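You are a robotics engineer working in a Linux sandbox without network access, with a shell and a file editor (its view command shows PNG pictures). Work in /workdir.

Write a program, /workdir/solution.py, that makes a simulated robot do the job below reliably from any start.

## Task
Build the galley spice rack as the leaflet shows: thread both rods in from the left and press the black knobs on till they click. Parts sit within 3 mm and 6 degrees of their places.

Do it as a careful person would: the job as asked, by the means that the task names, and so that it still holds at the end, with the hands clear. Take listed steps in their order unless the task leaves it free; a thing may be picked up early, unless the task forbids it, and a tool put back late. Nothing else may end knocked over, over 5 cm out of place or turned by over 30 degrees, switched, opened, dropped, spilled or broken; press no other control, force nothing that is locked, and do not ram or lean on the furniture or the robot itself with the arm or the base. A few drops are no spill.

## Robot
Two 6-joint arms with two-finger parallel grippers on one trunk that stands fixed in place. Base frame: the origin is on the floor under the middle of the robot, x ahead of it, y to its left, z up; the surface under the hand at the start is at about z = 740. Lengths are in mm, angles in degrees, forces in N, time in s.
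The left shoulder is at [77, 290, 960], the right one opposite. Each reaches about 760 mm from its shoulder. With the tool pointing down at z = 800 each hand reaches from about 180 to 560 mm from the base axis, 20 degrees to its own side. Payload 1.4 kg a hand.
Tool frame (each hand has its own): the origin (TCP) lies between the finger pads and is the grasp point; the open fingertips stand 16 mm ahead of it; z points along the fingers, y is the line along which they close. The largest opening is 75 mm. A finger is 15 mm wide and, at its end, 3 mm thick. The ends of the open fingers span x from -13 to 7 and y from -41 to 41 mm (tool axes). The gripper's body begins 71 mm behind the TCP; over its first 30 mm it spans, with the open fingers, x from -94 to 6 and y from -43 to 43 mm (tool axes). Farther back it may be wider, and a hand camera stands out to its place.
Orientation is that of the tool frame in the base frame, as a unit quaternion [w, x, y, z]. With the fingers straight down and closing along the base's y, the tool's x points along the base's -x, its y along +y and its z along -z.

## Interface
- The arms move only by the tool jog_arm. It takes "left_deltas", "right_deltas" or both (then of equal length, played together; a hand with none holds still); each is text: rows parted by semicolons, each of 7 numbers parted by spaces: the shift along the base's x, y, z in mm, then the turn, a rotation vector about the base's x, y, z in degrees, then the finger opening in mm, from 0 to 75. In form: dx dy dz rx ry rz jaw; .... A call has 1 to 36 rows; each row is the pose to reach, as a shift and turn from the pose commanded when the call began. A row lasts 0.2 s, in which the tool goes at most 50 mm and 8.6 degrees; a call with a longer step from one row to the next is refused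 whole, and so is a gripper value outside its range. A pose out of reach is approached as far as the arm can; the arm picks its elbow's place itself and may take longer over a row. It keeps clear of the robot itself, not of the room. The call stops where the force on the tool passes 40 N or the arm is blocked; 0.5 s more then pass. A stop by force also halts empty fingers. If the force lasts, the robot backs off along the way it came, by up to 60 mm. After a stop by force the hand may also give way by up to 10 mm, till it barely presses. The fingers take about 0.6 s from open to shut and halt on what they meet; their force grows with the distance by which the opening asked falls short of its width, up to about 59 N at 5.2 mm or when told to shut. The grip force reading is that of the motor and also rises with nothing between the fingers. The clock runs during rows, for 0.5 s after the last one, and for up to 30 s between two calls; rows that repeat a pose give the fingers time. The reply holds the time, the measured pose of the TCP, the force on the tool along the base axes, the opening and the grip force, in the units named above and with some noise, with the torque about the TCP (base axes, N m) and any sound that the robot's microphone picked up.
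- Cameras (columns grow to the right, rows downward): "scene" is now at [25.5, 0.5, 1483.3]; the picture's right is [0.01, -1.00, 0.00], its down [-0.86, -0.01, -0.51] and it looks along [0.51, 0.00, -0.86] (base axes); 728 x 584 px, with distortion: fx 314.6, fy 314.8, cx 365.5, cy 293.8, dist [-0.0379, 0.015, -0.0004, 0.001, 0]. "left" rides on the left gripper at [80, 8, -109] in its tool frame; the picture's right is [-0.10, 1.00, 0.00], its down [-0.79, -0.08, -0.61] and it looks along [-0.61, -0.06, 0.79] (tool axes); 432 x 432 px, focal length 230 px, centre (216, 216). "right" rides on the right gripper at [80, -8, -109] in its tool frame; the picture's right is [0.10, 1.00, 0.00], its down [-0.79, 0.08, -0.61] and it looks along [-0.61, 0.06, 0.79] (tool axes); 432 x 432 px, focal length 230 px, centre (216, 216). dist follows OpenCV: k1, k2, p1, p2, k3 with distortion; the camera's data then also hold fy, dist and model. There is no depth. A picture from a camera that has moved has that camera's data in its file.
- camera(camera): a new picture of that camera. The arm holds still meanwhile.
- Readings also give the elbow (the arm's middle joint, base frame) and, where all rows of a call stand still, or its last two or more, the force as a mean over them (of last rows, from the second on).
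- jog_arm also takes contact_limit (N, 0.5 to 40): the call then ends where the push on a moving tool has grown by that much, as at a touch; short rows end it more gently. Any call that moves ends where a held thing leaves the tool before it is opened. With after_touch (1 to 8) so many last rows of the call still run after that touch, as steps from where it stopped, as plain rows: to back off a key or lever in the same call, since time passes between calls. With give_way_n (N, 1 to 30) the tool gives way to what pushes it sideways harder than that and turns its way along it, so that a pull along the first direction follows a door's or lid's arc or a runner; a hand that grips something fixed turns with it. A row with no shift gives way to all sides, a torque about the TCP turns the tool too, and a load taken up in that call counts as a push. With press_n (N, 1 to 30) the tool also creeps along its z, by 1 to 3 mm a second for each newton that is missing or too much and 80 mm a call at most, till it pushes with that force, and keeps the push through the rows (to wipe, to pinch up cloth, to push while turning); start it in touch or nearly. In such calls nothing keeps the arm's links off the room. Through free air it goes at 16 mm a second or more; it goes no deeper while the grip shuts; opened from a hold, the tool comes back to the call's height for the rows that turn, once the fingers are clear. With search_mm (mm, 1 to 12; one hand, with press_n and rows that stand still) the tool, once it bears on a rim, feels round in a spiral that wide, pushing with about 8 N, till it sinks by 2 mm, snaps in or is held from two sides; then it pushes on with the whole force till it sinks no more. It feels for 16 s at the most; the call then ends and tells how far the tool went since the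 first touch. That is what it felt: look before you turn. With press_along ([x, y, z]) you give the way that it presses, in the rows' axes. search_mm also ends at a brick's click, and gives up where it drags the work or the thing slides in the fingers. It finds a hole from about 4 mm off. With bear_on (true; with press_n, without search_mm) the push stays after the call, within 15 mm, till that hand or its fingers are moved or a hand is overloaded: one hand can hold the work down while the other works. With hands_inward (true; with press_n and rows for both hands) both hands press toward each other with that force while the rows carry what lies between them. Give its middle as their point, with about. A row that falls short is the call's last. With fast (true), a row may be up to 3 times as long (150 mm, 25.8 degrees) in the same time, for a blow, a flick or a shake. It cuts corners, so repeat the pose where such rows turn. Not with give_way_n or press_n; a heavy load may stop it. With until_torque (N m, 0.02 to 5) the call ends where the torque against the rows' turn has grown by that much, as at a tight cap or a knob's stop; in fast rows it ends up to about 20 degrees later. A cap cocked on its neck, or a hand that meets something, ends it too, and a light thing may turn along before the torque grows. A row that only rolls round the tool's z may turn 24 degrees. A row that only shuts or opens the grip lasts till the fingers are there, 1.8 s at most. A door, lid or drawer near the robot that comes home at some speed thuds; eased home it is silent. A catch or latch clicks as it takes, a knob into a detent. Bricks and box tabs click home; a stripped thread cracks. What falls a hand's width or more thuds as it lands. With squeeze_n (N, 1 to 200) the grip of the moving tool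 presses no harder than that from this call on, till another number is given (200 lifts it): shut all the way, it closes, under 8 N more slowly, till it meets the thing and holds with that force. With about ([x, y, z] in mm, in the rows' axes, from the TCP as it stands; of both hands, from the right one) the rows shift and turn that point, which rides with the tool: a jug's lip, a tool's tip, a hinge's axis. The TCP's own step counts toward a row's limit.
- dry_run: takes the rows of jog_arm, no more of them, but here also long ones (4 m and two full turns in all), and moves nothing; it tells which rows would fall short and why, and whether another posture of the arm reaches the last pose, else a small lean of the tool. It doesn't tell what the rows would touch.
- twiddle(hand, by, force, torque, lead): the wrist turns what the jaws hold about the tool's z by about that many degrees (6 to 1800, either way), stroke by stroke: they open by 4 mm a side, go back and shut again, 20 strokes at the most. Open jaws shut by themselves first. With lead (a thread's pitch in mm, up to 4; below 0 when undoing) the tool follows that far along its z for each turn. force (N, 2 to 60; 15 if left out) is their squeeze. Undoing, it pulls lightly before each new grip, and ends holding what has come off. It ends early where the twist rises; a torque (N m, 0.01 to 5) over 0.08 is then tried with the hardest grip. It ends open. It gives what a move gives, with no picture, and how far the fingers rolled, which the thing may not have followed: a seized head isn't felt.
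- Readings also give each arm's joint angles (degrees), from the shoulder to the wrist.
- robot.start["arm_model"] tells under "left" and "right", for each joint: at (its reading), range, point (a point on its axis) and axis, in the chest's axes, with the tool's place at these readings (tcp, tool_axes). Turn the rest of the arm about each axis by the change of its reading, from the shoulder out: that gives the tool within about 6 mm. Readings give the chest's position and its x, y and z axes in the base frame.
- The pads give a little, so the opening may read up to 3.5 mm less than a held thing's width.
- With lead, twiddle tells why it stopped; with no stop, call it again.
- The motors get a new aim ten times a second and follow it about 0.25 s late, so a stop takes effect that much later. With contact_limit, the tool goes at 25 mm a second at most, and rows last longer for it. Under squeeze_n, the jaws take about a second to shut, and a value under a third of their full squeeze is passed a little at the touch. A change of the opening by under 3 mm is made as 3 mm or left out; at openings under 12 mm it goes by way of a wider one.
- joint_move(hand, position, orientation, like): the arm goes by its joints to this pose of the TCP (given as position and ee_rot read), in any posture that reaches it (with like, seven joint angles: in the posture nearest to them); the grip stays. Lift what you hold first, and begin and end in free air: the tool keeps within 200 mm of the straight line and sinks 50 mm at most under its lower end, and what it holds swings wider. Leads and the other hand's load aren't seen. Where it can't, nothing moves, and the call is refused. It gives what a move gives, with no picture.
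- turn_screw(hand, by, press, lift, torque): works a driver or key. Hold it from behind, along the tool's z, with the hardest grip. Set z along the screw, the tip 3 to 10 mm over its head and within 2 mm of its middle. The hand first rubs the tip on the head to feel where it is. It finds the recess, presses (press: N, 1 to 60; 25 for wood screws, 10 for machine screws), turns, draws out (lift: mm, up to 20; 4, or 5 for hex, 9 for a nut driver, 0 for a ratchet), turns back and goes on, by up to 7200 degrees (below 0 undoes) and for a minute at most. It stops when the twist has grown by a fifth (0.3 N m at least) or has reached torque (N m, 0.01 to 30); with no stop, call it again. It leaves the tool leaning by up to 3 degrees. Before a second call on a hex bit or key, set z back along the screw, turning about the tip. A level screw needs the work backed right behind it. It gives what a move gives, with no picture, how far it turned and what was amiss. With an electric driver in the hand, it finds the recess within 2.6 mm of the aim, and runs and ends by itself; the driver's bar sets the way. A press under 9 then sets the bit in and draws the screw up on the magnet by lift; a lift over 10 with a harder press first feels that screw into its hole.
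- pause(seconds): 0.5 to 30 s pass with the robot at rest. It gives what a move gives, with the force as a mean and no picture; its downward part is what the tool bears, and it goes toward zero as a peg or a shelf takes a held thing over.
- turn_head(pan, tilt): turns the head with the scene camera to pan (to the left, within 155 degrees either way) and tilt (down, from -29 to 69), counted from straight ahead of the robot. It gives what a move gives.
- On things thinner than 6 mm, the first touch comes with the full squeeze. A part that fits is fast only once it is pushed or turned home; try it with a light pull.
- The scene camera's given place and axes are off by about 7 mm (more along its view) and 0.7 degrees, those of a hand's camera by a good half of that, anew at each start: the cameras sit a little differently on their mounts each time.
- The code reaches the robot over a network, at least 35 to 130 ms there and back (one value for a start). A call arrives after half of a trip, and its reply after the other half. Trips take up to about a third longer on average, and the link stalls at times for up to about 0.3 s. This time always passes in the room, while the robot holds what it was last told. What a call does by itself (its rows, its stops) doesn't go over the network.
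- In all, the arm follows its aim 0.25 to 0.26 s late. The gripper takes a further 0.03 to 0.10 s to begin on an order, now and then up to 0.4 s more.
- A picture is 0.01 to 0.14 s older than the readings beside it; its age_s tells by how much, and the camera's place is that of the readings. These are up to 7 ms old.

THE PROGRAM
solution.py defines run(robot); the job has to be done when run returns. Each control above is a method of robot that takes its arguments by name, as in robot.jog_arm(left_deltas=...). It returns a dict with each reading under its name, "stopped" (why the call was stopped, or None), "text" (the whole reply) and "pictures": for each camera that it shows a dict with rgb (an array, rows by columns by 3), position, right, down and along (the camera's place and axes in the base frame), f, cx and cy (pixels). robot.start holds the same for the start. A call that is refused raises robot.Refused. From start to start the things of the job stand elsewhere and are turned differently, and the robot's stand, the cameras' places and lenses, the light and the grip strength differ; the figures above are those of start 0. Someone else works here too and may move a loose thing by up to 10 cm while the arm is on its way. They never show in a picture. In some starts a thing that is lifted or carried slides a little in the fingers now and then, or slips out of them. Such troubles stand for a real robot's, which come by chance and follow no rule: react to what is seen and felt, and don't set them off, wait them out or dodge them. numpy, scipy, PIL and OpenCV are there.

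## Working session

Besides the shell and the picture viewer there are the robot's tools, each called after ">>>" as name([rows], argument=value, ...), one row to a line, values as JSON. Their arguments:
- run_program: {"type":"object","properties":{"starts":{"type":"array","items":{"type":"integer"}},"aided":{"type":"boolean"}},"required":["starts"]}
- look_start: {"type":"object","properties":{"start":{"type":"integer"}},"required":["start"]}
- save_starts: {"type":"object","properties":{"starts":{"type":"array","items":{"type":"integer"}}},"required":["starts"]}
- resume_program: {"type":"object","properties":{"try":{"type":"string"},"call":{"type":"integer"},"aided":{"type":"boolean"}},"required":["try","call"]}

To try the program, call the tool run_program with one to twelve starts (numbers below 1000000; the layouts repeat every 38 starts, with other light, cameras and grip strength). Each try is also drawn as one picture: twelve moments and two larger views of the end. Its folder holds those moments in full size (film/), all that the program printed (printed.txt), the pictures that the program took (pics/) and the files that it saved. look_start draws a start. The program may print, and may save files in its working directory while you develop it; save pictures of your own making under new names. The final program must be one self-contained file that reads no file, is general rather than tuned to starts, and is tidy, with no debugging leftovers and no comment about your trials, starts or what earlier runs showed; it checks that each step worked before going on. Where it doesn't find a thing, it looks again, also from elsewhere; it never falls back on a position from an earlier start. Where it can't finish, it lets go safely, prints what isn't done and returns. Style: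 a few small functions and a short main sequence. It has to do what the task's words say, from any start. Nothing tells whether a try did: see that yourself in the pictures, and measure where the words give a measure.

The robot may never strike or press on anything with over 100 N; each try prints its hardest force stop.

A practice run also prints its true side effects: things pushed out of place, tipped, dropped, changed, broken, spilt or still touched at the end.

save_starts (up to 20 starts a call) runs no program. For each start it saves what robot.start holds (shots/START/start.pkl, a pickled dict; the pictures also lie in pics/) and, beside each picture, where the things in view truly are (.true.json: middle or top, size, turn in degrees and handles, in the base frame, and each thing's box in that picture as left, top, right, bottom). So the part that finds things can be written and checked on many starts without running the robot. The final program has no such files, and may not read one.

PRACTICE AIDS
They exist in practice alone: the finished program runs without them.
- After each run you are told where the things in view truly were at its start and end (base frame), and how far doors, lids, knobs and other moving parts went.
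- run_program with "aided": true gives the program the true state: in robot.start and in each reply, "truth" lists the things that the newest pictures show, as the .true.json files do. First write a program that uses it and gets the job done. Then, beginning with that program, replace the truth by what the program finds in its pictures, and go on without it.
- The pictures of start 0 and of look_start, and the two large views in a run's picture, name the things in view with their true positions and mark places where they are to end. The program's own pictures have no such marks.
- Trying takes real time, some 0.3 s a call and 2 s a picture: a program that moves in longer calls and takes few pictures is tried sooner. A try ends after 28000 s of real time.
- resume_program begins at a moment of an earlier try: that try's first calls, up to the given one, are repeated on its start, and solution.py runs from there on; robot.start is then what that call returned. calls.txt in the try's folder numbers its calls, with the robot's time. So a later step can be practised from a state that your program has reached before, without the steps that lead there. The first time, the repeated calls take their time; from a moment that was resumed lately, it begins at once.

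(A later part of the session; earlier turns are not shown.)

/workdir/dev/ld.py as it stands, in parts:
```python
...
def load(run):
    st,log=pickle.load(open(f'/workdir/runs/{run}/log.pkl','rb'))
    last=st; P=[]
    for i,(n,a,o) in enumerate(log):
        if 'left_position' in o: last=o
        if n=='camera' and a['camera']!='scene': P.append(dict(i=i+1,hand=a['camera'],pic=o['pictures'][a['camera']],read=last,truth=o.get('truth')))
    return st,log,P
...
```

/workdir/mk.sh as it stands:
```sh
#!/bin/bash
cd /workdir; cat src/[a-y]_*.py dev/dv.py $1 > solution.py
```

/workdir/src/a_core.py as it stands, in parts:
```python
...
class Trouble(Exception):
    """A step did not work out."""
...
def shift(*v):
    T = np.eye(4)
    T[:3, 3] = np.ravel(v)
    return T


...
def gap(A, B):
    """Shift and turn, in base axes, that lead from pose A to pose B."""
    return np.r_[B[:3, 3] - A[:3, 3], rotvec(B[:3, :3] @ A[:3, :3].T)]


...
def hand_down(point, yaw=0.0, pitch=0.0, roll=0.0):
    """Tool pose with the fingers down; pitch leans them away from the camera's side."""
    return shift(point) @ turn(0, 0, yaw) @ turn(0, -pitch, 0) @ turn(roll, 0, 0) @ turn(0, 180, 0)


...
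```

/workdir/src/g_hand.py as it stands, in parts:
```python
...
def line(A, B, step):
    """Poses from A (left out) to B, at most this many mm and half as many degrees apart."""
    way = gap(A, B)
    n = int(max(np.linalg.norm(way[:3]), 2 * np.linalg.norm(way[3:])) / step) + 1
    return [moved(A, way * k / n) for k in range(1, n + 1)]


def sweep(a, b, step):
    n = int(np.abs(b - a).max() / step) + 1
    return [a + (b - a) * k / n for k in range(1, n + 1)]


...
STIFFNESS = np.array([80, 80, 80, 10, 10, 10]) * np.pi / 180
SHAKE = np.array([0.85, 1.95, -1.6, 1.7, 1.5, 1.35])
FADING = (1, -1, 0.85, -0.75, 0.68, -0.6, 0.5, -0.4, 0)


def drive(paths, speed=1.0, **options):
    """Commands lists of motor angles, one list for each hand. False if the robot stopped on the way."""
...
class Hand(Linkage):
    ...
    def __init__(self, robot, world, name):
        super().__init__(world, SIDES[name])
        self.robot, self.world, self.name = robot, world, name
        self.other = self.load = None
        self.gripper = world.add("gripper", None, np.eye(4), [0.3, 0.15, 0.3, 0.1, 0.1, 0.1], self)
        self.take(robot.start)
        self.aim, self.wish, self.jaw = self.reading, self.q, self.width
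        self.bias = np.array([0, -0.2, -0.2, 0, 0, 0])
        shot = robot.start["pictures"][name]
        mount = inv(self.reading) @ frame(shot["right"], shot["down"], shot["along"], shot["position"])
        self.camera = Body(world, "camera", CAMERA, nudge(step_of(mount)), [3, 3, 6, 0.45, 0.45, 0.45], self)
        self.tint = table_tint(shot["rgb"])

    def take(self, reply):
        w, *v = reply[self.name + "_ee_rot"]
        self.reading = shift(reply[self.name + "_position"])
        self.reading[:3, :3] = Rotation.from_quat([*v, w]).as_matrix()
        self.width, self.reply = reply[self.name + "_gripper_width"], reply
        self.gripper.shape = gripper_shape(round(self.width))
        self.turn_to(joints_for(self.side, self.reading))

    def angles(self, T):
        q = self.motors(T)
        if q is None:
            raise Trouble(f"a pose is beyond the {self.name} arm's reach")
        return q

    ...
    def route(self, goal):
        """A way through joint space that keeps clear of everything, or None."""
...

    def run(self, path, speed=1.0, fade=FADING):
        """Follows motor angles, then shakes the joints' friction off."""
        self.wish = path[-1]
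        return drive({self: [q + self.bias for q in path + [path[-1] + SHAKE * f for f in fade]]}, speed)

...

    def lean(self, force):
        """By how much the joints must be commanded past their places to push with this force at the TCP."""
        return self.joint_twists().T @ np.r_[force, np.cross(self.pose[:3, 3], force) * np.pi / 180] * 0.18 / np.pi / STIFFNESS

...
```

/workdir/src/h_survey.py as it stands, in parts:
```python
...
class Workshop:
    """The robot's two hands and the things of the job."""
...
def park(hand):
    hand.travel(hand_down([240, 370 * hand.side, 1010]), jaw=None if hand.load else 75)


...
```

View /workdir/pics/leaf.png

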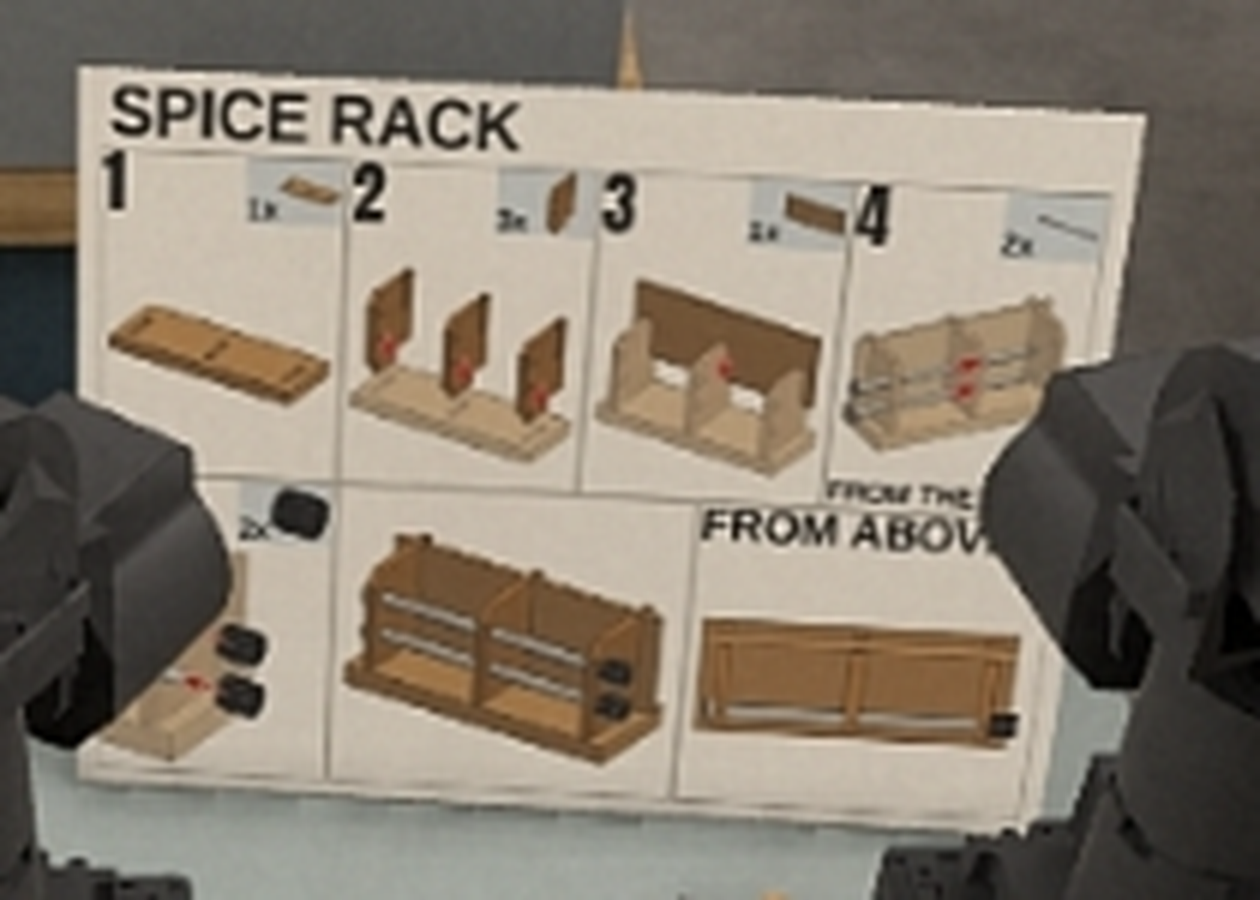

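View /workdir/pics/lay0.png

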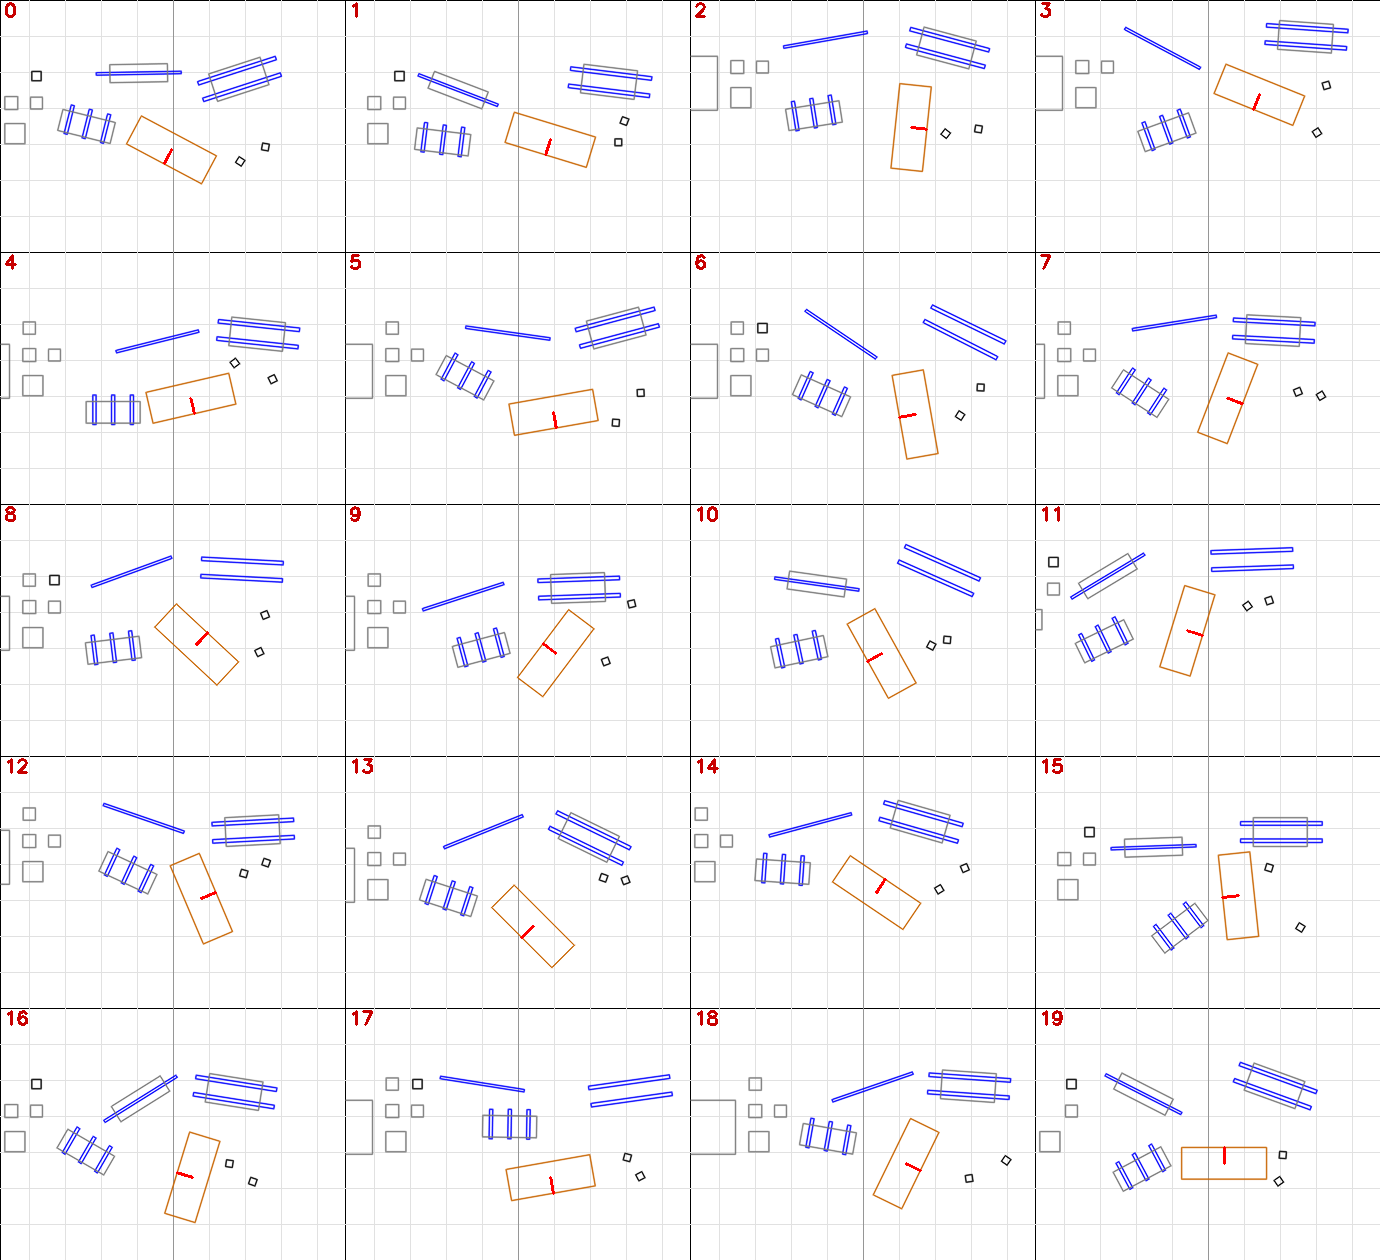

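View /workdir/pics/lay20.png

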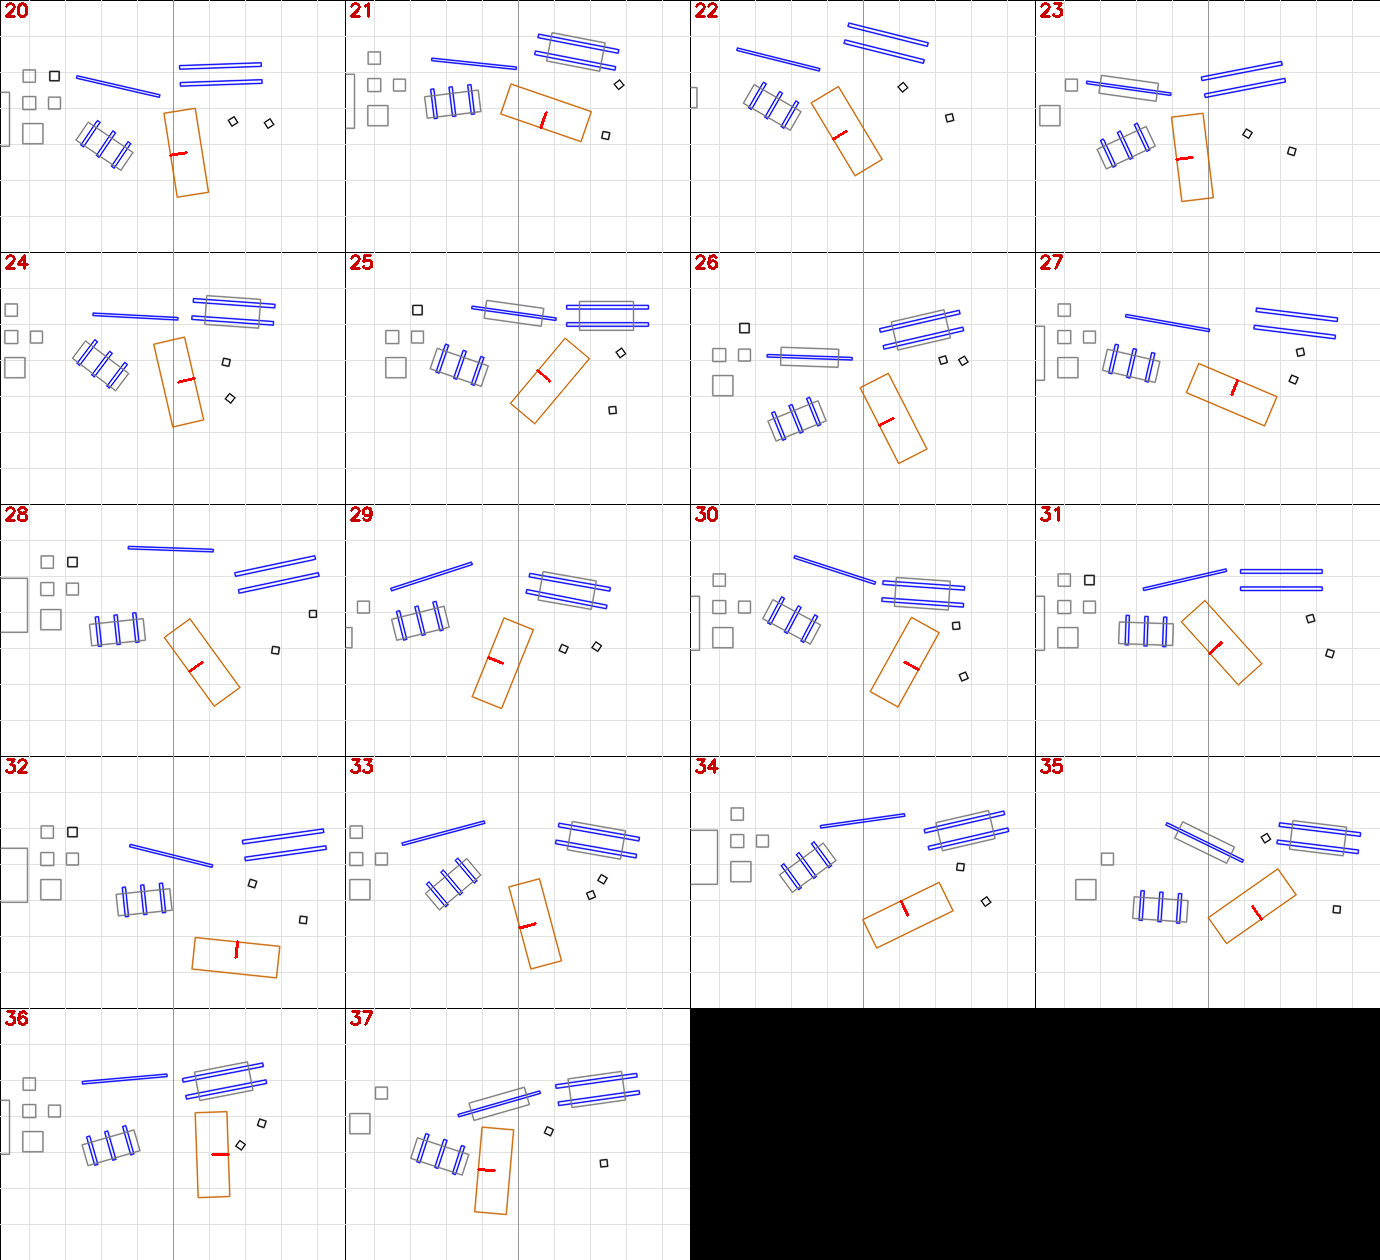

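```bash
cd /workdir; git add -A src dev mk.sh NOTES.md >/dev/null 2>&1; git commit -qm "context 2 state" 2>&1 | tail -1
python3 - <<'E'
import re
s=open('src/g_hand.py').read()
s=s.replace('''SHAKE = np.array([0.85, 1.95, -1.6, 1.7, 1.5, 1.35])
FADING = (1, -1, 0.85, -0.75, 0.68, -0.6, 0.5, -0.4, 0)
''','''FRICTION = np.array([0.2, 0.2, 1.0, 1.1, 0.95, 0.9])
LOAD_FRICTION = np.array([0, 0.13, 0, 0, 0, 0])
''')
s=s.replace('''        self.bias = np.array([0, -0.2, -0.2, 0, 0, 0])
''','''        self.sag, self.drag = np.array([0, -0.3, -0.25, 0, 0, 0]), np.zeros(6)
        self.sense = np.zeros(6)
        self.lags = np.zeros((3, 6))
''')
a=s.index('    def run(self, path'); b=s.index('    def lean(self')
s=s[:a]+'''    def lead(self, sense):
        """How far the commands must be ahead of the joints to move them this way (-1, 0 or 1 each) against friction."""
        learnt = np.where(sense > 0, self.lags[1], 0) + np.where(sense < 0, self.lags[2], 0) + (sense == 0) * self.lags[1:].mean(0)
        return self.sag + sense * (FRICTION + LOAD_FRICTION * np.abs(self.torques)) + learnt

    def commands(self, path):
        """What to command so that the joints follow a path in spite of their friction."""
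        path = [self.q] + path
        senses = [np.sign(b - a) * (np.abs(b - a) > 1e-3) for a, b in zip(path, path[1:])]
        self.wish, self.sense = path[-1], senses[-1]
        return [self.q + self.lead(senses[0])] + [q + self.lead(sense) for q, sense in zip(path[1:], senses)] + [path[-1] + self.lead(senses[-1])]

    def run(self, path, speed=1.0, learn=1.0):
        """Follows motor angles through free air, and learns from where the joints come to rest."""
        start = self.q
        done = drive({self: self.commands(path)}, speed)
        miss = np.clip(self.wish - self.q, -0.6, 0.6) * learn * done
        self.lags[1] += miss * (self.sense > 0)
        self.lags[2] += miss * (self.sense < 0)
        return done

    def travel(self, T, jaw=None):
        """Goes to a pose through free air."""
        self.jaw = self.jaw if jaw is None else jaw
        path = self.route(self.angles(T))
        if path is None:
            raise Trouble(f"the {self.name} arm finds no clear way")
        if not self.run(path[::-2][::-1], 0.6 if self.load else 0.9, 0):
            raise Trouble(f"the {self.name} arm was stopped on its way")

'''+s[b:]
open('src/g_hand.py','w').write(s)
E
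cat > dev/e4.py <<'E'
def main(robot):
    shop=Workshop(robot)
    for h in shop.hands: park(h)
    h=shop.right
    for r,z,p in ((280,950,10),(450,920,20)):
        T=hand_down([60+r,-290,z],20,p); h.travel(T); print('travel',h.wish-h.q, gap(h.pose,T)[:3])
        robot.pause(seconds=3); q=h.q; h.take(robot.log[-1][2]); print(' creep',h.q-q)
        for d in ([0,0,-8],[0,0,-8],[0,0,-3],[0,0,-1],[1,0,0],[0,2,0],[0,0,15],[-1,-1,0]):
            T=shift(d)@T; 
            for k in range(2):
                q=h.q; h.run([h.angles(P) for P in line(h.pose,T,4)]); print(d if k==0 else '          ','dq',h.wish-q,'miss',h.wish-h.q,gap(h.pose,T)[:3])
        print(h.lags[1:])
E
./mk.sh dev/e4.py
```

```text
bash: line 73: git: command not found
```

>>> run_program(starts=[0], aided=true)

```text
start 0: the program ran to its end; ended at 56 s after 38 calls; force stops 0; side effects: none; picture: runs/014_start0/film.png
truly, at the start (base frame, mm): spice rack base middle [385.0, 5.0, 749.0], turned 62.0 degrees; rack upright middle [469.0, 289.0, 797.0], turned -104.0 degrees; rack upright middle [457.0, 239.0, 797.0], turned -104.0 degrees; rack upright middle [444.0, 188.0, 797.0], turned -104.0 degrees; rack back board middle [598.0, 96.0, 788.0], turned -89.0 degrees; guard rail rod middle [559.0, -191.0, 761.0], turned -72.0 degrees; guard rail rod middle [605.0, -177.0, 761.0], turned -72.0 degrees; rail end knob middle [353.0, -186.0, 750.0], turned 58.0 degrees; rail end knob middle [393.0, -256.0, 750.0], turned 80.0 degrees; upright holder middle [450.0, 241.0, 751.0], turned -104.0 degrees; rail rest middle [581.0, -182.0, 751.0], turned -72.0 degrees; back board holder middle [598.0, 96.0, 752.0], turned -89.0 degrees; power outlet middle [515.0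, 380.0, 760.0], turned -90.0 degrees; battery gauge middle [430.0, 440.0, 759.0], turned -90.0 degrees; charging outlet middle [515.0, 450.0, 760.0], turned -90.0 degrees; dimmer knob middle [590.0, 380.0, 750.0], turned -90.0 degrees
truly, at the end (base frame, mm): spice rack base middle [385.0, 5.0, 749.0], turned 62.0 degrees; rack upright middle [469.0, 289.0, 797.0], turned -104.0 degrees; rack upright middle [457.0, 239.0, 797.0], turned -104.0 degrees; rack upright middle [444.0, 188.0, 797.0], turned -104.0 degrees; rack back board middle [598.0, 96.0, 788.0], turned -89.0 degrees; guard rail rod middle [559.0, -191.0, 761.0], turned -72.0 degrees; guard rail rod middle [605.0, -177.0, 761.0], turned -72.0 degrees; rail end knob middle [353.0, -186.0, 750.0], turned 58.0 degrees; rail end knob middle [393.0, -256.0, 750.0], turned 80.0 degrees; rail rest middle [581.0, -182.0, 751.0], turned -72.0 degrees; battery gauge middle [430.0, 440.0, 759.0], turned -90.0 degrees; upright holder middle [450.0, 241.0, 751.0], turned -104.0 degrees; power outlet middle [515.0, 380.0, 760.0], turned -90.0 degrees; charging outlet middle [515.0, 450.0, 760.0], turned -90.0 degrees; switch panel middle [470.0, 635.0, 765.0], turned -90.0 degrees; back board holder middle [598.0, 96.0, 752.0], turned -89.0 degrees
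 0.9 0.2]
[0, 0, 15] dq [ 0.18 -0.44 -3.04  3.5  -0.   -0.04] miss [ 0.04 -0.03 -0.38  0.43 -0.    0.15] [0.  0.3 1.8]
           dq [ 0.04 -0.03 -0.38  0.43 -0.    0.15] miss [ 0.07  0.04  0.31 -0.2   0.01 -0.16] [-0.6  0.2 -1.5]
[-1, -1, 0] dq [-0.12 -0.19  0.54 -0.2   0.04 -0.34] miss [ 0.01  0.03  0.36 -0.01 -0.   -0.34] [-1.6 -0.3 -1.7]
           dq [ 0.01  0.03  0.36 -0.01 -0.   -0.34] miss [-0.1  -0.09 -0.3   0.17 -0.06 -0.1 ] [ 0.8 -0.7  1.7]
[[ 0.03  0.09  0.01 -0.27 -0.64 -0.4 ]
 [ 0.01  0.09  0.15  0.43  0.21  0.09]]
travel [-0.3   0.74 -1.22  0.57  0.64  0.03] [ 2.7 -0.4  0.3]
 creep [-0.02 -0.02 -0.02 -0.09  0.03 -0.03]
[0, 0, -8] dq [-0.27  0.95  0.32 -1.05  0.61  0.06] miss [-0.28  0.27 -0.24  0.17  0.62  0.03] [ 0.2 -0.4 -0.9]
           dq [-0.28  0.27 -0.24  0.17  0.62  0.03] miss [-0.18 -0.27 -0.13  0.06  0.11 -0.03] [ 0.6 -1.1  2.6]
[0, 0, -8] dq [-0.18 -0.01  1.31 -1.62  0.11 -0.03] miss [-0.01  0.19  0.54 -0.5  -0.05  0.21] [-0.7 -0.1 -3.8]
           dq [-0.01  0.19  0.54 -0.5  -0.05  0.21] miss [ 0.16  0.01 -0.13  0.24  0.17  0.18] [-0.5  1.9  0.4]
[0, 0, -3] dq [ 0.16  0.12  0.39 -0.39  0.17  0.18] miss [-0.18  0.15 -0.36  0.22 -0.02 -0.31] [ 0.8 -1.7  0.5]
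           dq [-0.18  0.15 -0.36  0.22 -0.02 -0.31] miss [ 0.22 -0.26  0.02  0.01 -0.    0.11] [0.1 1.8 1.9]
[0, 0, -1] dq [ 0.22 -0.23  0.19 -0.2  -0.    0.11] miss [-0.08 -0.14  0.31 -0.37  0.17  0.07] [ 0.2 -0.1 -0.2]
           dq [-0.08 -0.14  0.31 -0.37  0.17  0.07] miss [ 0.16 -0.05 -0.2   0.34 -0.13 -0.1 ] [-0.4  0.8  1.1]
[1, 0, 0] dq [ 0.16  0.19 -0.57  0.48 -0.12 -0.1 ] miss [-0.04 -0.09  0.35 -0.25  0.13  0.09] [-0.6  0.1 -0.9]
           dq [-0.04 -0.09  0.35 -0.25  0.13  0.09] miss [ 0.09  0.05  0.25 -0.2  -0.12 -0.06] [-0.4  0.3 -1.5]
[0, 2, 0] dq [ 0.35  0.05  0.25 -0.24 -0.21  0.19] miss [ 0.2  -0.06 -0.47  0.29  0.    0.1 ] [1.1 1.7 2.6]
           dq [ 0.2  -0.06 -0.47  0.29  0.    0.1 ] miss [ 0.16  0.09 -0.12  0.1  -0.16  0.13] [-0.   0.9 -0.2]
[0, 0, 15] dq [ 0.16 -0.38 -2.81  3.27 -0.16  0.13] miss [ 0.09  0.   -0.82  0.56 -0.05 -0.15] [1.5 0.5 3.7]
           dq [ 0.09  0.   -0.82  0.56 -0.05 -0.15] miss [ 0.02 -0.14  0.14 -0.22  0.06 -0.07] [0.4 0.3 0.5]
[-1, -1, 0] dq [-0.11 -0.38  0.51 -0.34  0.1  -0.2 ] miss [ 0.04 -0.16  0.36 -0.32 -0.05 -0.2 ] [-0.2 -0.  -0.4]
           dq [ 0.04 -0.16  0.36 -0.32 -0.05 -0.2 ] miss [-0.08 -0.15  0.34 -0.3   0.06 -0.07] [-0.2 -0.5 -0.4]
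[[ 0.12 -0.29  0.41 -0.01 -0.46 -0.55]
 [ 0.21 -0.07 -0.19  0.    0.76  0.17]]
```

```bash
cd /workdir; cat > dev/e4.py <<'E'
def main(robot):
    shop=Workshop(robot)
    for h in shop.hands: park(h)
    Q={h:h.angles(hand_down([60+r,310*h.side,930],0,15)) for h,r in zip(shop.hands,(280,420))}
    S=np.array([1,1,-1,1,1,1.]); out=[]
    drive({h:sweep(h.q,Q[h]-3*S,5) for h in shop.hands})
    drive({h:[Q[h]-4*S] for h in shop.hands})
    def go(d,n=1):
        drive({h:[Q[h]+d*S]*n for h in shop.hands}); out.append((d,shop.left.reply['t'],[(h.q-Q[h])*S for h in shop.hands]))
    for d in np.r_[np.arange(-4,0.01,.4),0,0,0,np.arange(-.4,-4.1,-.4),-4,-4]: go(d)
    go(-4,20)
    go(-1); go(-1); go(-1,20); go(-4); go(-4); go(-4,20)
    pickle.dump(out,open('out.pkl','wb'))
E
./mk.sh dev/e4.py
```

```text
(no output)
```

>>> run_program(starts=[0])

```text
start 0: the program ran to its end; ended at 46 s after 37 calls; force stops 0; side effects: none; picture: runs/015_start0/film.png
truly, at the start (base frame, mm): spice rack base middle [385.0, 5.0, 749.0], turned 62.0 degrees; rack upright middle [469.0, 289.0, 797.0], turned -104.0 degrees; rack upright middle [457.0, 239.0, 797.0], turned -104.0 degrees; rack upright middle [444.0, 188.0, 797.0], turned -104.0 degrees; rack back board middle [598.0, 96.0, 788.0], turned -89.0 degrees; guard rail rod middle [559.0, -191.0, 761.0], turned -72.0 degrees; guard rail rod middle [605.0, -177.0, 761.0], turned -72.0 degrees; rail end knob middle [353.0, -186.0, 750.0], turned 58.0 degrees; rail end knob middle [393.0, -256.0, 750.0], turned 80.0 degrees; upright holder middle [450.0, 241.0, 751.0], turned -104.0 degrees; rail rest middle [581.0, -182.0, 751.0], turned -72.0 degrees; back board holder middle [598.0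, 96.0, 752.0], turned -89.0 degrees; power outlet middle [515.0, 380.0, 760.0], turned -90.0 degrees; battery gauge middle [430.0, 440.0, 759.0], turned -90.0 degrees; charging outlet middle [515.0, 450.0, 760.0], turned -90.0 degrees; dimmer knob middle [590.0, 380.0, 750.0], turned -90.0 degrees
truly, at the end (base frame, mm): spice rack base middle [385.0, 5.0, 749.0], turned 62.0 degrees; rack upright middle [469.0, 289.0, 797.0], turned -104.0 degrees; rack upright middle [457.0, 239.0, 797.0], turned -104.0 degrees; rack upright middle [444.0, 188.0, 797.0], turned -104.0 degrees; rack back board middle [598.0, 96.0, 788.0], turned -89.0 degrees; guard rail rod middle [559.0, -191.0, 761.0], turned -72.0 degrees; guard rail rod middle [605.0, -177.0, 761.0], turned -72.0 degrees; rail end knob middle [353.0, -186.0, 750.0], turned 58.0 degrees; rail end knob middle [393.0, -256.0, 750.0], turned 80.0 degrees; upright holder middle [450.0, 241.0, 751.0], turned -104.0 degrees; battery gauge middle [430.0, 440.0, 759.0], turned -90.0 degrees; power outlet middle [515.0, 380.0, 760.0], turned -90.0 degrees; rail rest middle [581.0, -182.0, 751.0], turned -72.0 degrees; charging outlet middle [515.0, 450.0, 760.0], turned -90.0 degrees; dimmer knob middle [590.0, 380.0, 750.0], turned -90.0 degrees; dimmer unit middle [590.0, 450.0, 762.0], turned -90.0 degrees
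```

```bash
cd /workdir; python3 -c "
import pickle,numpy as np
np.set_printoptions(precision=2,suppress=True,linewidth=170,floatmode='fixed')
for d,t,q in pickle.load(open('runs/015_start0/out.pkl','rb')): print('%5.1f %5.1f'%(d,t),q[0],q[1])
"
```

```text
 -4.0   8.5 [-3.40 -3.99 -3.29 -3.16 -2.92 -2.97] [-3.63 -3.90 -4.36 -3.28 -3.32 -3.68]
 -3.6   9.4 [-3.18 -3.89 -3.20 -3.05 -3.20 -2.91] [-3.59 -3.91 -4.33 -3.22 -3.21 -3.73]
 -3.2  10.2 [-3.16 -3.90 -3.14 -2.97 -3.07 -2.98] [-3.39 -3.93 -4.44 -3.30 -3.14 -3.64]
 -2.8  11.0 [-2.81 -3.57 -3.22 -3.02 -3.17 -2.75] [-3.20 -3.93 -4.32 -3.28 -3.18 -3.46]
 -2.4  12.1 [-2.45 -3.17 -3.20 -3.04 -2.99 -2.82] [-2.83 -3.50 -3.41 -3.12 -2.97 -2.83]
 -2.0  12.9 [-2.06 -2.75 -3.11 -2.76 -2.83 -2.74] [-2.54 -3.28 -3.25 -2.89 -2.57 -2.82]
 -1.6  13.7 [-1.67 -2.62 -2.97 -2.38 -2.48 -2.40] [-1.82 -2.96 -3.11 -2.68 -2.49 -1.97]
 -1.2  14.5 [-1.44 -2.21 -2.81 -2.29 -2.07 -2.22] [-1.64 -2.50 -2.65 -2.28 -2.01 -1.59]
 -0.8  15.5 [-0.99 -1.70 -2.19 -1.80 -1.50 -1.79] [-1.24 -2.25 -2.39 -1.89 -1.56 -1.23]
 -0.4  16.5 [-0.59 -1.28 -1.81 -1.50 -1.15 -1.33] [-0.99 -1.84 -2.01 -1.66 -1.05 -1.14]
 -0.0  17.4 [-0.37 -1.21 -1.79 -1.31 -0.66 -0.92] [-0.56 -1.28 -1.65 -1.37 -0.47 -0.86]
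  0.0  18.1 [-0.33 -1.22 -1.77 -1.28 -0.67 -0.88] [-0.42 -1.04 -1.10 -0.95 -0.66 -0.51]
  0.0  18.9 [-0.31 -1.20 -1.73 -1.26 -0.67 -0.86] [-0.41 -1.02 -1.07 -0.94 -0.66 -0.50]
  0.0  19.7 [-0.30 -1.18 -1.69 -1.24 -0.66 -0.97] [-0.41 -1.11 -1.19 -1.09 -0.66 -0.50]
 -0.4  20.4 [-0.39 -1.14 -1.66 -1.14 -0.65 -0.94] [-0.55 -1.13 -1.18 -1.05 -0.62 -0.63]
 -0.8  21.2 [-0.54 -1.10 -1.61 -1.12 -0.74 -0.99] [-0.73 -1.10 -1.11 -1.02 -0.72 -0.60]
 -1.2  21.9 [-0.64 -1.17 -1.66 -1.22 -0.84 -0.99] [-0.78 -1.07 -1.07 -1.01 -0.81 -0.66]
 -1.6  22.7 [-1.10 -1.20 -1.69 -1.22 -0.88 -1.10] [-1.09 -1.06 -0.98 -0.95 -0.83 -1.08]
 -2.0  23.5 [-1.79 -1.14 -1.61 -1.23 -1.09 -1.37] [-1.37 -1.24 -1.23 -1.37 -1.22 -1.19]
 -2.4  24.2 [-1.90 -1.54 -1.71 -1.49 -1.52 -1.55] [-1.83 -1.24 -1.37 -1.66 -1.52 -1.82]
 -2.8  25.0 [-2.30 -2.07 -2.20 -1.94 -1.77 -1.87] [-2.20 -1.26 -1.41 -1.72 -2.00 -2.13]
 -3.2  25.7 [-2.85 -2.14 -2.30 -2.22 -2.09 -2.25] [-2.66 -1.24 -1.83 -1.85 -2.21 -2.74]
 -3.6  26.6 [-3.31 -2.98 -2.86 -2.66 -2.41 -2.66] [-3.03 -1.80 -2.51 -2.49 -2.58 -2.82]
 -4.0  27.4 [-3.61 -3.16 -3.35 -3.13 -3.02 -2.94] [-3.36 -2.40 -3.33 -3.25 -3.12 -3.25]
 -4.0  28.1 [-3.59 -3.08 -3.24 -3.23 -3.33 -3.20] [-3.47 -2.54 -3.44 -3.36 -3.40 -3.52]
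 -4.0  28.9 [-3.61 -3.07 -3.26 -3.25 -3.32 -3.22] [-3.48 -2.54 -3.43 -3.36 -3.40 -3.53]
 -4.0  33.4 [-3.65 -3.15 -3.37 -3.29 -3.31 -3.27] [-3.53 -2.58 -3.49 -3.38 -3.40 -3.47]
 -1.0  34.2 [-1.43 -1.93 -2.73 -2.36 -1.96 -2.19] [-1.12 -2.37 -2.62 -2.49 -2.16 -1.90]
 -1.0  34.9 [-1.45 -1.83 -2.61 -1.88 -1.65 -1.92] [-1.01 -2.26 -2.55 -2.17 -1.82 -1.27]
 -1.0  39.5 [-1.44 -1.85 -2.50 -1.86 -1.54 -1.90] [-0.98 -2.17 -2.35 -2.06 -1.83 -1.25]
 -4.0  40.3 [-3.74 -3.18 -3.33 -2.84 -2.89 -2.93] [-3.26 -2.44 -3.19 -3.03 -3.00 -2.66]
 -4.0  41.0 [-3.82 -3.22 -3.36 -3.11 -3.02 -3.49] [-3.42 -2.39 -3.28 -3.21 -3.25 -3.10]
 -4.0  45.6 [-3.79 -3.29 -3.51 -3.18 -3.14 -3.49] [-3.45 -2.44 -3.34 -3.23 -3.24 -3.13]
```

```bash
cd /workdir; cat runs/013_start[01]/printed.txt | cut -c1-200; python3 - <<'E'
import pickle
st,log=pickle.load(open('runs/015_start0/log.pkl','rb'))
print(log[10][2]['text']); print(log[10][2].keys())
print({k:v for k,v in st['pictures']['left'].items() if k!='rgb'})
E
```

```text
r 230 tau [0.   3.74 5.52 0.36 0.04 0.01] 
  F [0.3  0.84 1.14 1.19 1.17 1.14] [0.49 0.79 1.23 1.28 1.08 0.99] 
  bias [-0.14  0.   -0.61  0.4  -0.1  -0.17] [ 0.2   0.06  0.05 -0.35 -0.08  0.24]
    std mean [-0.1   0.28 -0.47  0.12  0.01 -0.1 ] [ 0.08 -0.46  0.24 -0.08  0.01 -0.03] half [ 0.    0.22 -0.29 -0.32 -0.51 -0.61] [-0.18  0.06  0.04 -0.09 -0.42 -0.22]
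    x1.4 mean [ 0.05 -0.24 -0.15  0.1  -0.07 -0.08] [-0.04 -0.06 -0.34  0.11  0.14 -0.14] half [ 0.07 -0.05 -0.35 -0.23 -0.37 -0.42] [-0.2  -0.2  -0.26 -0.13 -0.3  -0.34]
    slow mean [-0.3   0.   -0.37  0.    0.03 -0.24] [ 0.09 -0.26 -0.1  -0.01  0.01 -0.02] half [-0.12 -0.1  -0.02 -0.03  0.01 -0.06] [-0.   -0.05 -0.06 -0.    0.01 -0.11]
    long mean [ 0.17 -0.2  -0.35 -0.04 -0.04  0.04] [-0.08 -0.23  0.1  -0.06  0.03 -0.14] half [ 0.12 -0.06 -0.13 -0.06 -0.22 -0.24] [-0.19  0.04  0.26  0.05 -0.18 -0.26]
r 350 tau [0.   7.28 5.46 0.5  0.04 0.01] 
  F [0.12 1.36 1.12 1.18 1.18 1.17] [0.39 1.3  1.19 1.32 1.13 0.95] 
  bias [ 0.05  0.18 -0.66  0.16 -0.12  0.07] [-0.11 -0.29 -0.09 -0.07 -0.04 -0.1 ]
r 470 tau [ 0.   10.67  5.77  0.63  0.04  0.01] 
  F [0.08 1.58 1.   1.26 1.12 1.21] [0.27 1.46 0.53 0.99 1.02 1.15] 
  bias [-0.17 -0.06 -0.59  0.17 -0.01  0.04] [-0.09  0.14 -0.76  0.2  -0.11 -0.18]
    std mean [ 0.05 -0.02 -0.64  0.07  0.02  0.05] [ 0.05 -0.29 -0.08 -0.16 -0.01  0.06] half [-0.07 -0.73  0.28  0.03 -0.43 -0.61] [-0.09 -0.96 -0.11 -0.2  -0.36 -0.38]
    x1.4 mean [ 0.13 -0.5  -0.04 -0.06 -0.11  0.11] [ 0.03 -0.5  -0.17  0.08 -0.16 -0.05] half [ 0.1  -0.68 -0.29 -0.24 -0.36 -0.43] [ 0.15 -0.44  0.09 -0.24 -0.38 -0.2 ]
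    slow mean [-0.01 -0.66 -0.31  0.09 -0.07 -0.03] [ 0.09 -0.34 -0.03 -0.11  0.01 -0.08] half [-0.01 -0.11 -0.2  -0.09 -0.03 -0.13] [ 0.   -0.24 -0.03  0.03  0.01 -0.05]
    long mean [-0.06 -0.02 -0.37  0.02 -0.03 -0.13] [-0.11 -0.21 -0.24  0.14 -0.06 -0.17] half [ 0.16 -0.36 -0.16  0.03 -0.4  -0.2 ] [-0.08 -0.74 -0.09 -0.16 -0.16 -0.27]
r 230 tau [0.   3.8  5.51 0.35 0.04 0.01] 
  F [0.5  0.91 1.26 1.33 1.06 1.16] [0.38 0.75 1.06 1.09 1.1  0.88] 
  bias [-0.12 -0.24 -0.33  0.26  0.04 -0.08] [-0.02 -0.06 -0.11 -0.    0.07 -0.09]
    std mean [ 0.31 -0.1   0.09 -0.23 -0.17  0.24] [-0.04 -0.1  -0.14 -0.06  0.13 -0.03] half [-0.21 -0.11 -0.43 -0.3  -0.41 -0.41] [-0.43 -0.02 -0.31 -0.13 -0.38 -0.58]
    x1.4 mean [-0.27  0.12 -0.26 -0.1   0.04 -0.33] [-0.25 -0.15 -0.25 -0.01  0.18 -0.29] half [-0.04 -0.19 -0.46 -0.14 -0.31 -0.24] [-0.15 -0.21 -0.51 -0.14 -0.32 -0.24]
    slow mean [-0.14 -0.24  0.07 -0.19 -0.05 -0.09] [-0.07 -0.38 -0.23  0.14  0.16 -0.22] half [ 0.19  0.1   0.19  0.09 -0.08  0.13] [-0.07 -0.1  -0.18  0.04  0.01 -0.13]
    long mean [-0.14 -0.23 -0.27 -0.1   0.01 -0.25] [-0.2  -0.4   0.2   0.02  0.1  -0.2 ] half [-0.07  0.23  0.03 -0.07 -0.21 -0.09] [-0.14 -0.06  0.09  0.08 -0.26 -0.16]
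r 350 tau [0.   7.33 5.48 0.5  0.04 0.01] 
  F [0.17 1.19 1.06 1.09 1.09 0.89] [0.31 1.37 1.16 1.05 0.99 0.9 ] 
  bias [ 0.32 -0.24 -0.28  0.12 -0.18  0.2 ] [ 0.1  -0.21 -0.43  0.11  0.03  0.01]
r 470 tau [ 0.   10.76  5.78  0.63  0.04  0.01] 
  F [-0.02  1.92  1.54  1.43  1.11  0.88] [0.34 1.94 1.76 1.6  0.94 1.21] 
  bias [-0.1  -0.35 -0.03  0.03  0.03 -0.06] [-0.11  0.04 -0.44  0.12  0.17 -0.04]
    std mean [ 0.07 -0.38 -0.2  -0.14 -0.1   0.06] [ 0.12 -0.41 -0.09 -0.03  0.03  0.07] half [-0.08 -1.13 -0.12 -0.21 -0.33 -0.49] [-0.14 -0.99 -0.24 -0.19 -0.39 -0.5 ]
    x1.4 mean [-0.02 -0.35  0.   -0.24 -0.12 -0.04] [-0.06 -0.54 -0.22 -0.01  0.04 -0.11] half [-0.   -0.77  0.12  0.02 -0.32 -0.29] [ 0.04 -0.85 -0.31 -0.06 -0.41 -0.32]
    slow mean [-0.06 -0.66  0.8  -0.62 -0.05 -0.07] [-0.05 -0.13 -0.49 -0.05 -0.09 -0.  ] half [ 0.06 -0.21  0.1   0.13  0.05 -0.05] [ 0.12 -0.11  0.15  0.14 -0.14  0.04]
    long mean [-0.09 -0.43 -0.28  0.05 -0.05 -0.04] [-0.09 -0.3  -0.39  0.14 -0.01 -0.15] half [ 0.13 -0.58  0.22  0.11 -0.29 -0.21] [-0.08 -0.5   0.22  0.02 -0.21 -0.29]
t: 13.7
left_position: [336.4, 292.8, 929.0]
left_ee_rot: [0.148, -0.003, 0.989, -0.026]
left_wrist_force: [-6.0, -0.4, -3.2]
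left_wrist_torque: [-0.12, -0.05, 0.09]
left_gripper_width: 74.9
left_grip_force: 0.1
left_joint angles: [-0.3, -4.0, 0.0, 119.7, 47.4, 87.1, 0.5]
left_elbow: [61.1, 300.1, 1223.0]
right_position: [477.6, -332.0, 937.0]
right_ee_rot: [0.151, 0.002, 0.988, -0.027]
right_wrist_force: [-10.5, -1.5, -3.8]
right_wrist_torque: [-0.05, -0.09, 0.03]
right_gripper_width: 74.9
right_grip_force: 0.0
right_joint angles: [-3.2, 26.2, 0.0, 81.5, 54.7, 92.1, -3.4]
right_elbow: [197.3, -308.1, 1197.0]
left joints allow a turn about the tool's z of: [120.0, -120.0]
right joints allow a turn about the tool's z of: [120.0, -120.0]
chest position: [-0.0, 0.1, 959.9]
chest axes: [[1.0, 0.0, 0.0], [0.0, 1.0, 0.0], [0.0, 0.0, 1.0]]
head pan, tilt: [0.4, 59.4]
dict_keys(['stopped', 'text', 't', 'left_position', 'left_ee_rot', 'left_wrist_force', 'left_wrist_torque', 'left_gripper_width', 'left_grip_force', 'left_joint angles', 'left_elbow', 'right_position', 'right_ee_rot', 'right_wrist_force', 'right_wrist_torque', 'right_gripper_width', 'right_grip_force', 'right_joint angles', 'right_elbow', "left joints allow a turn about the tool's z of", "right joints allow a turn about the tool's z of", 'chest position', 'chest axes', 'head pan, tilt', 'pictures'])
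{'position': array([ 221.5,  152.4, 1071.5]), 'right': array([0.1144, 0.9934, 0.0091]), 'down': array([ 0.7771, -0.0952,  0.6221]), 'along': array([ 0.6189, -0.0641, -0.7829]), 'f': 229.8, 'cx': 216.0, 'cy': 216.0, 'age_s': 0.015}
```

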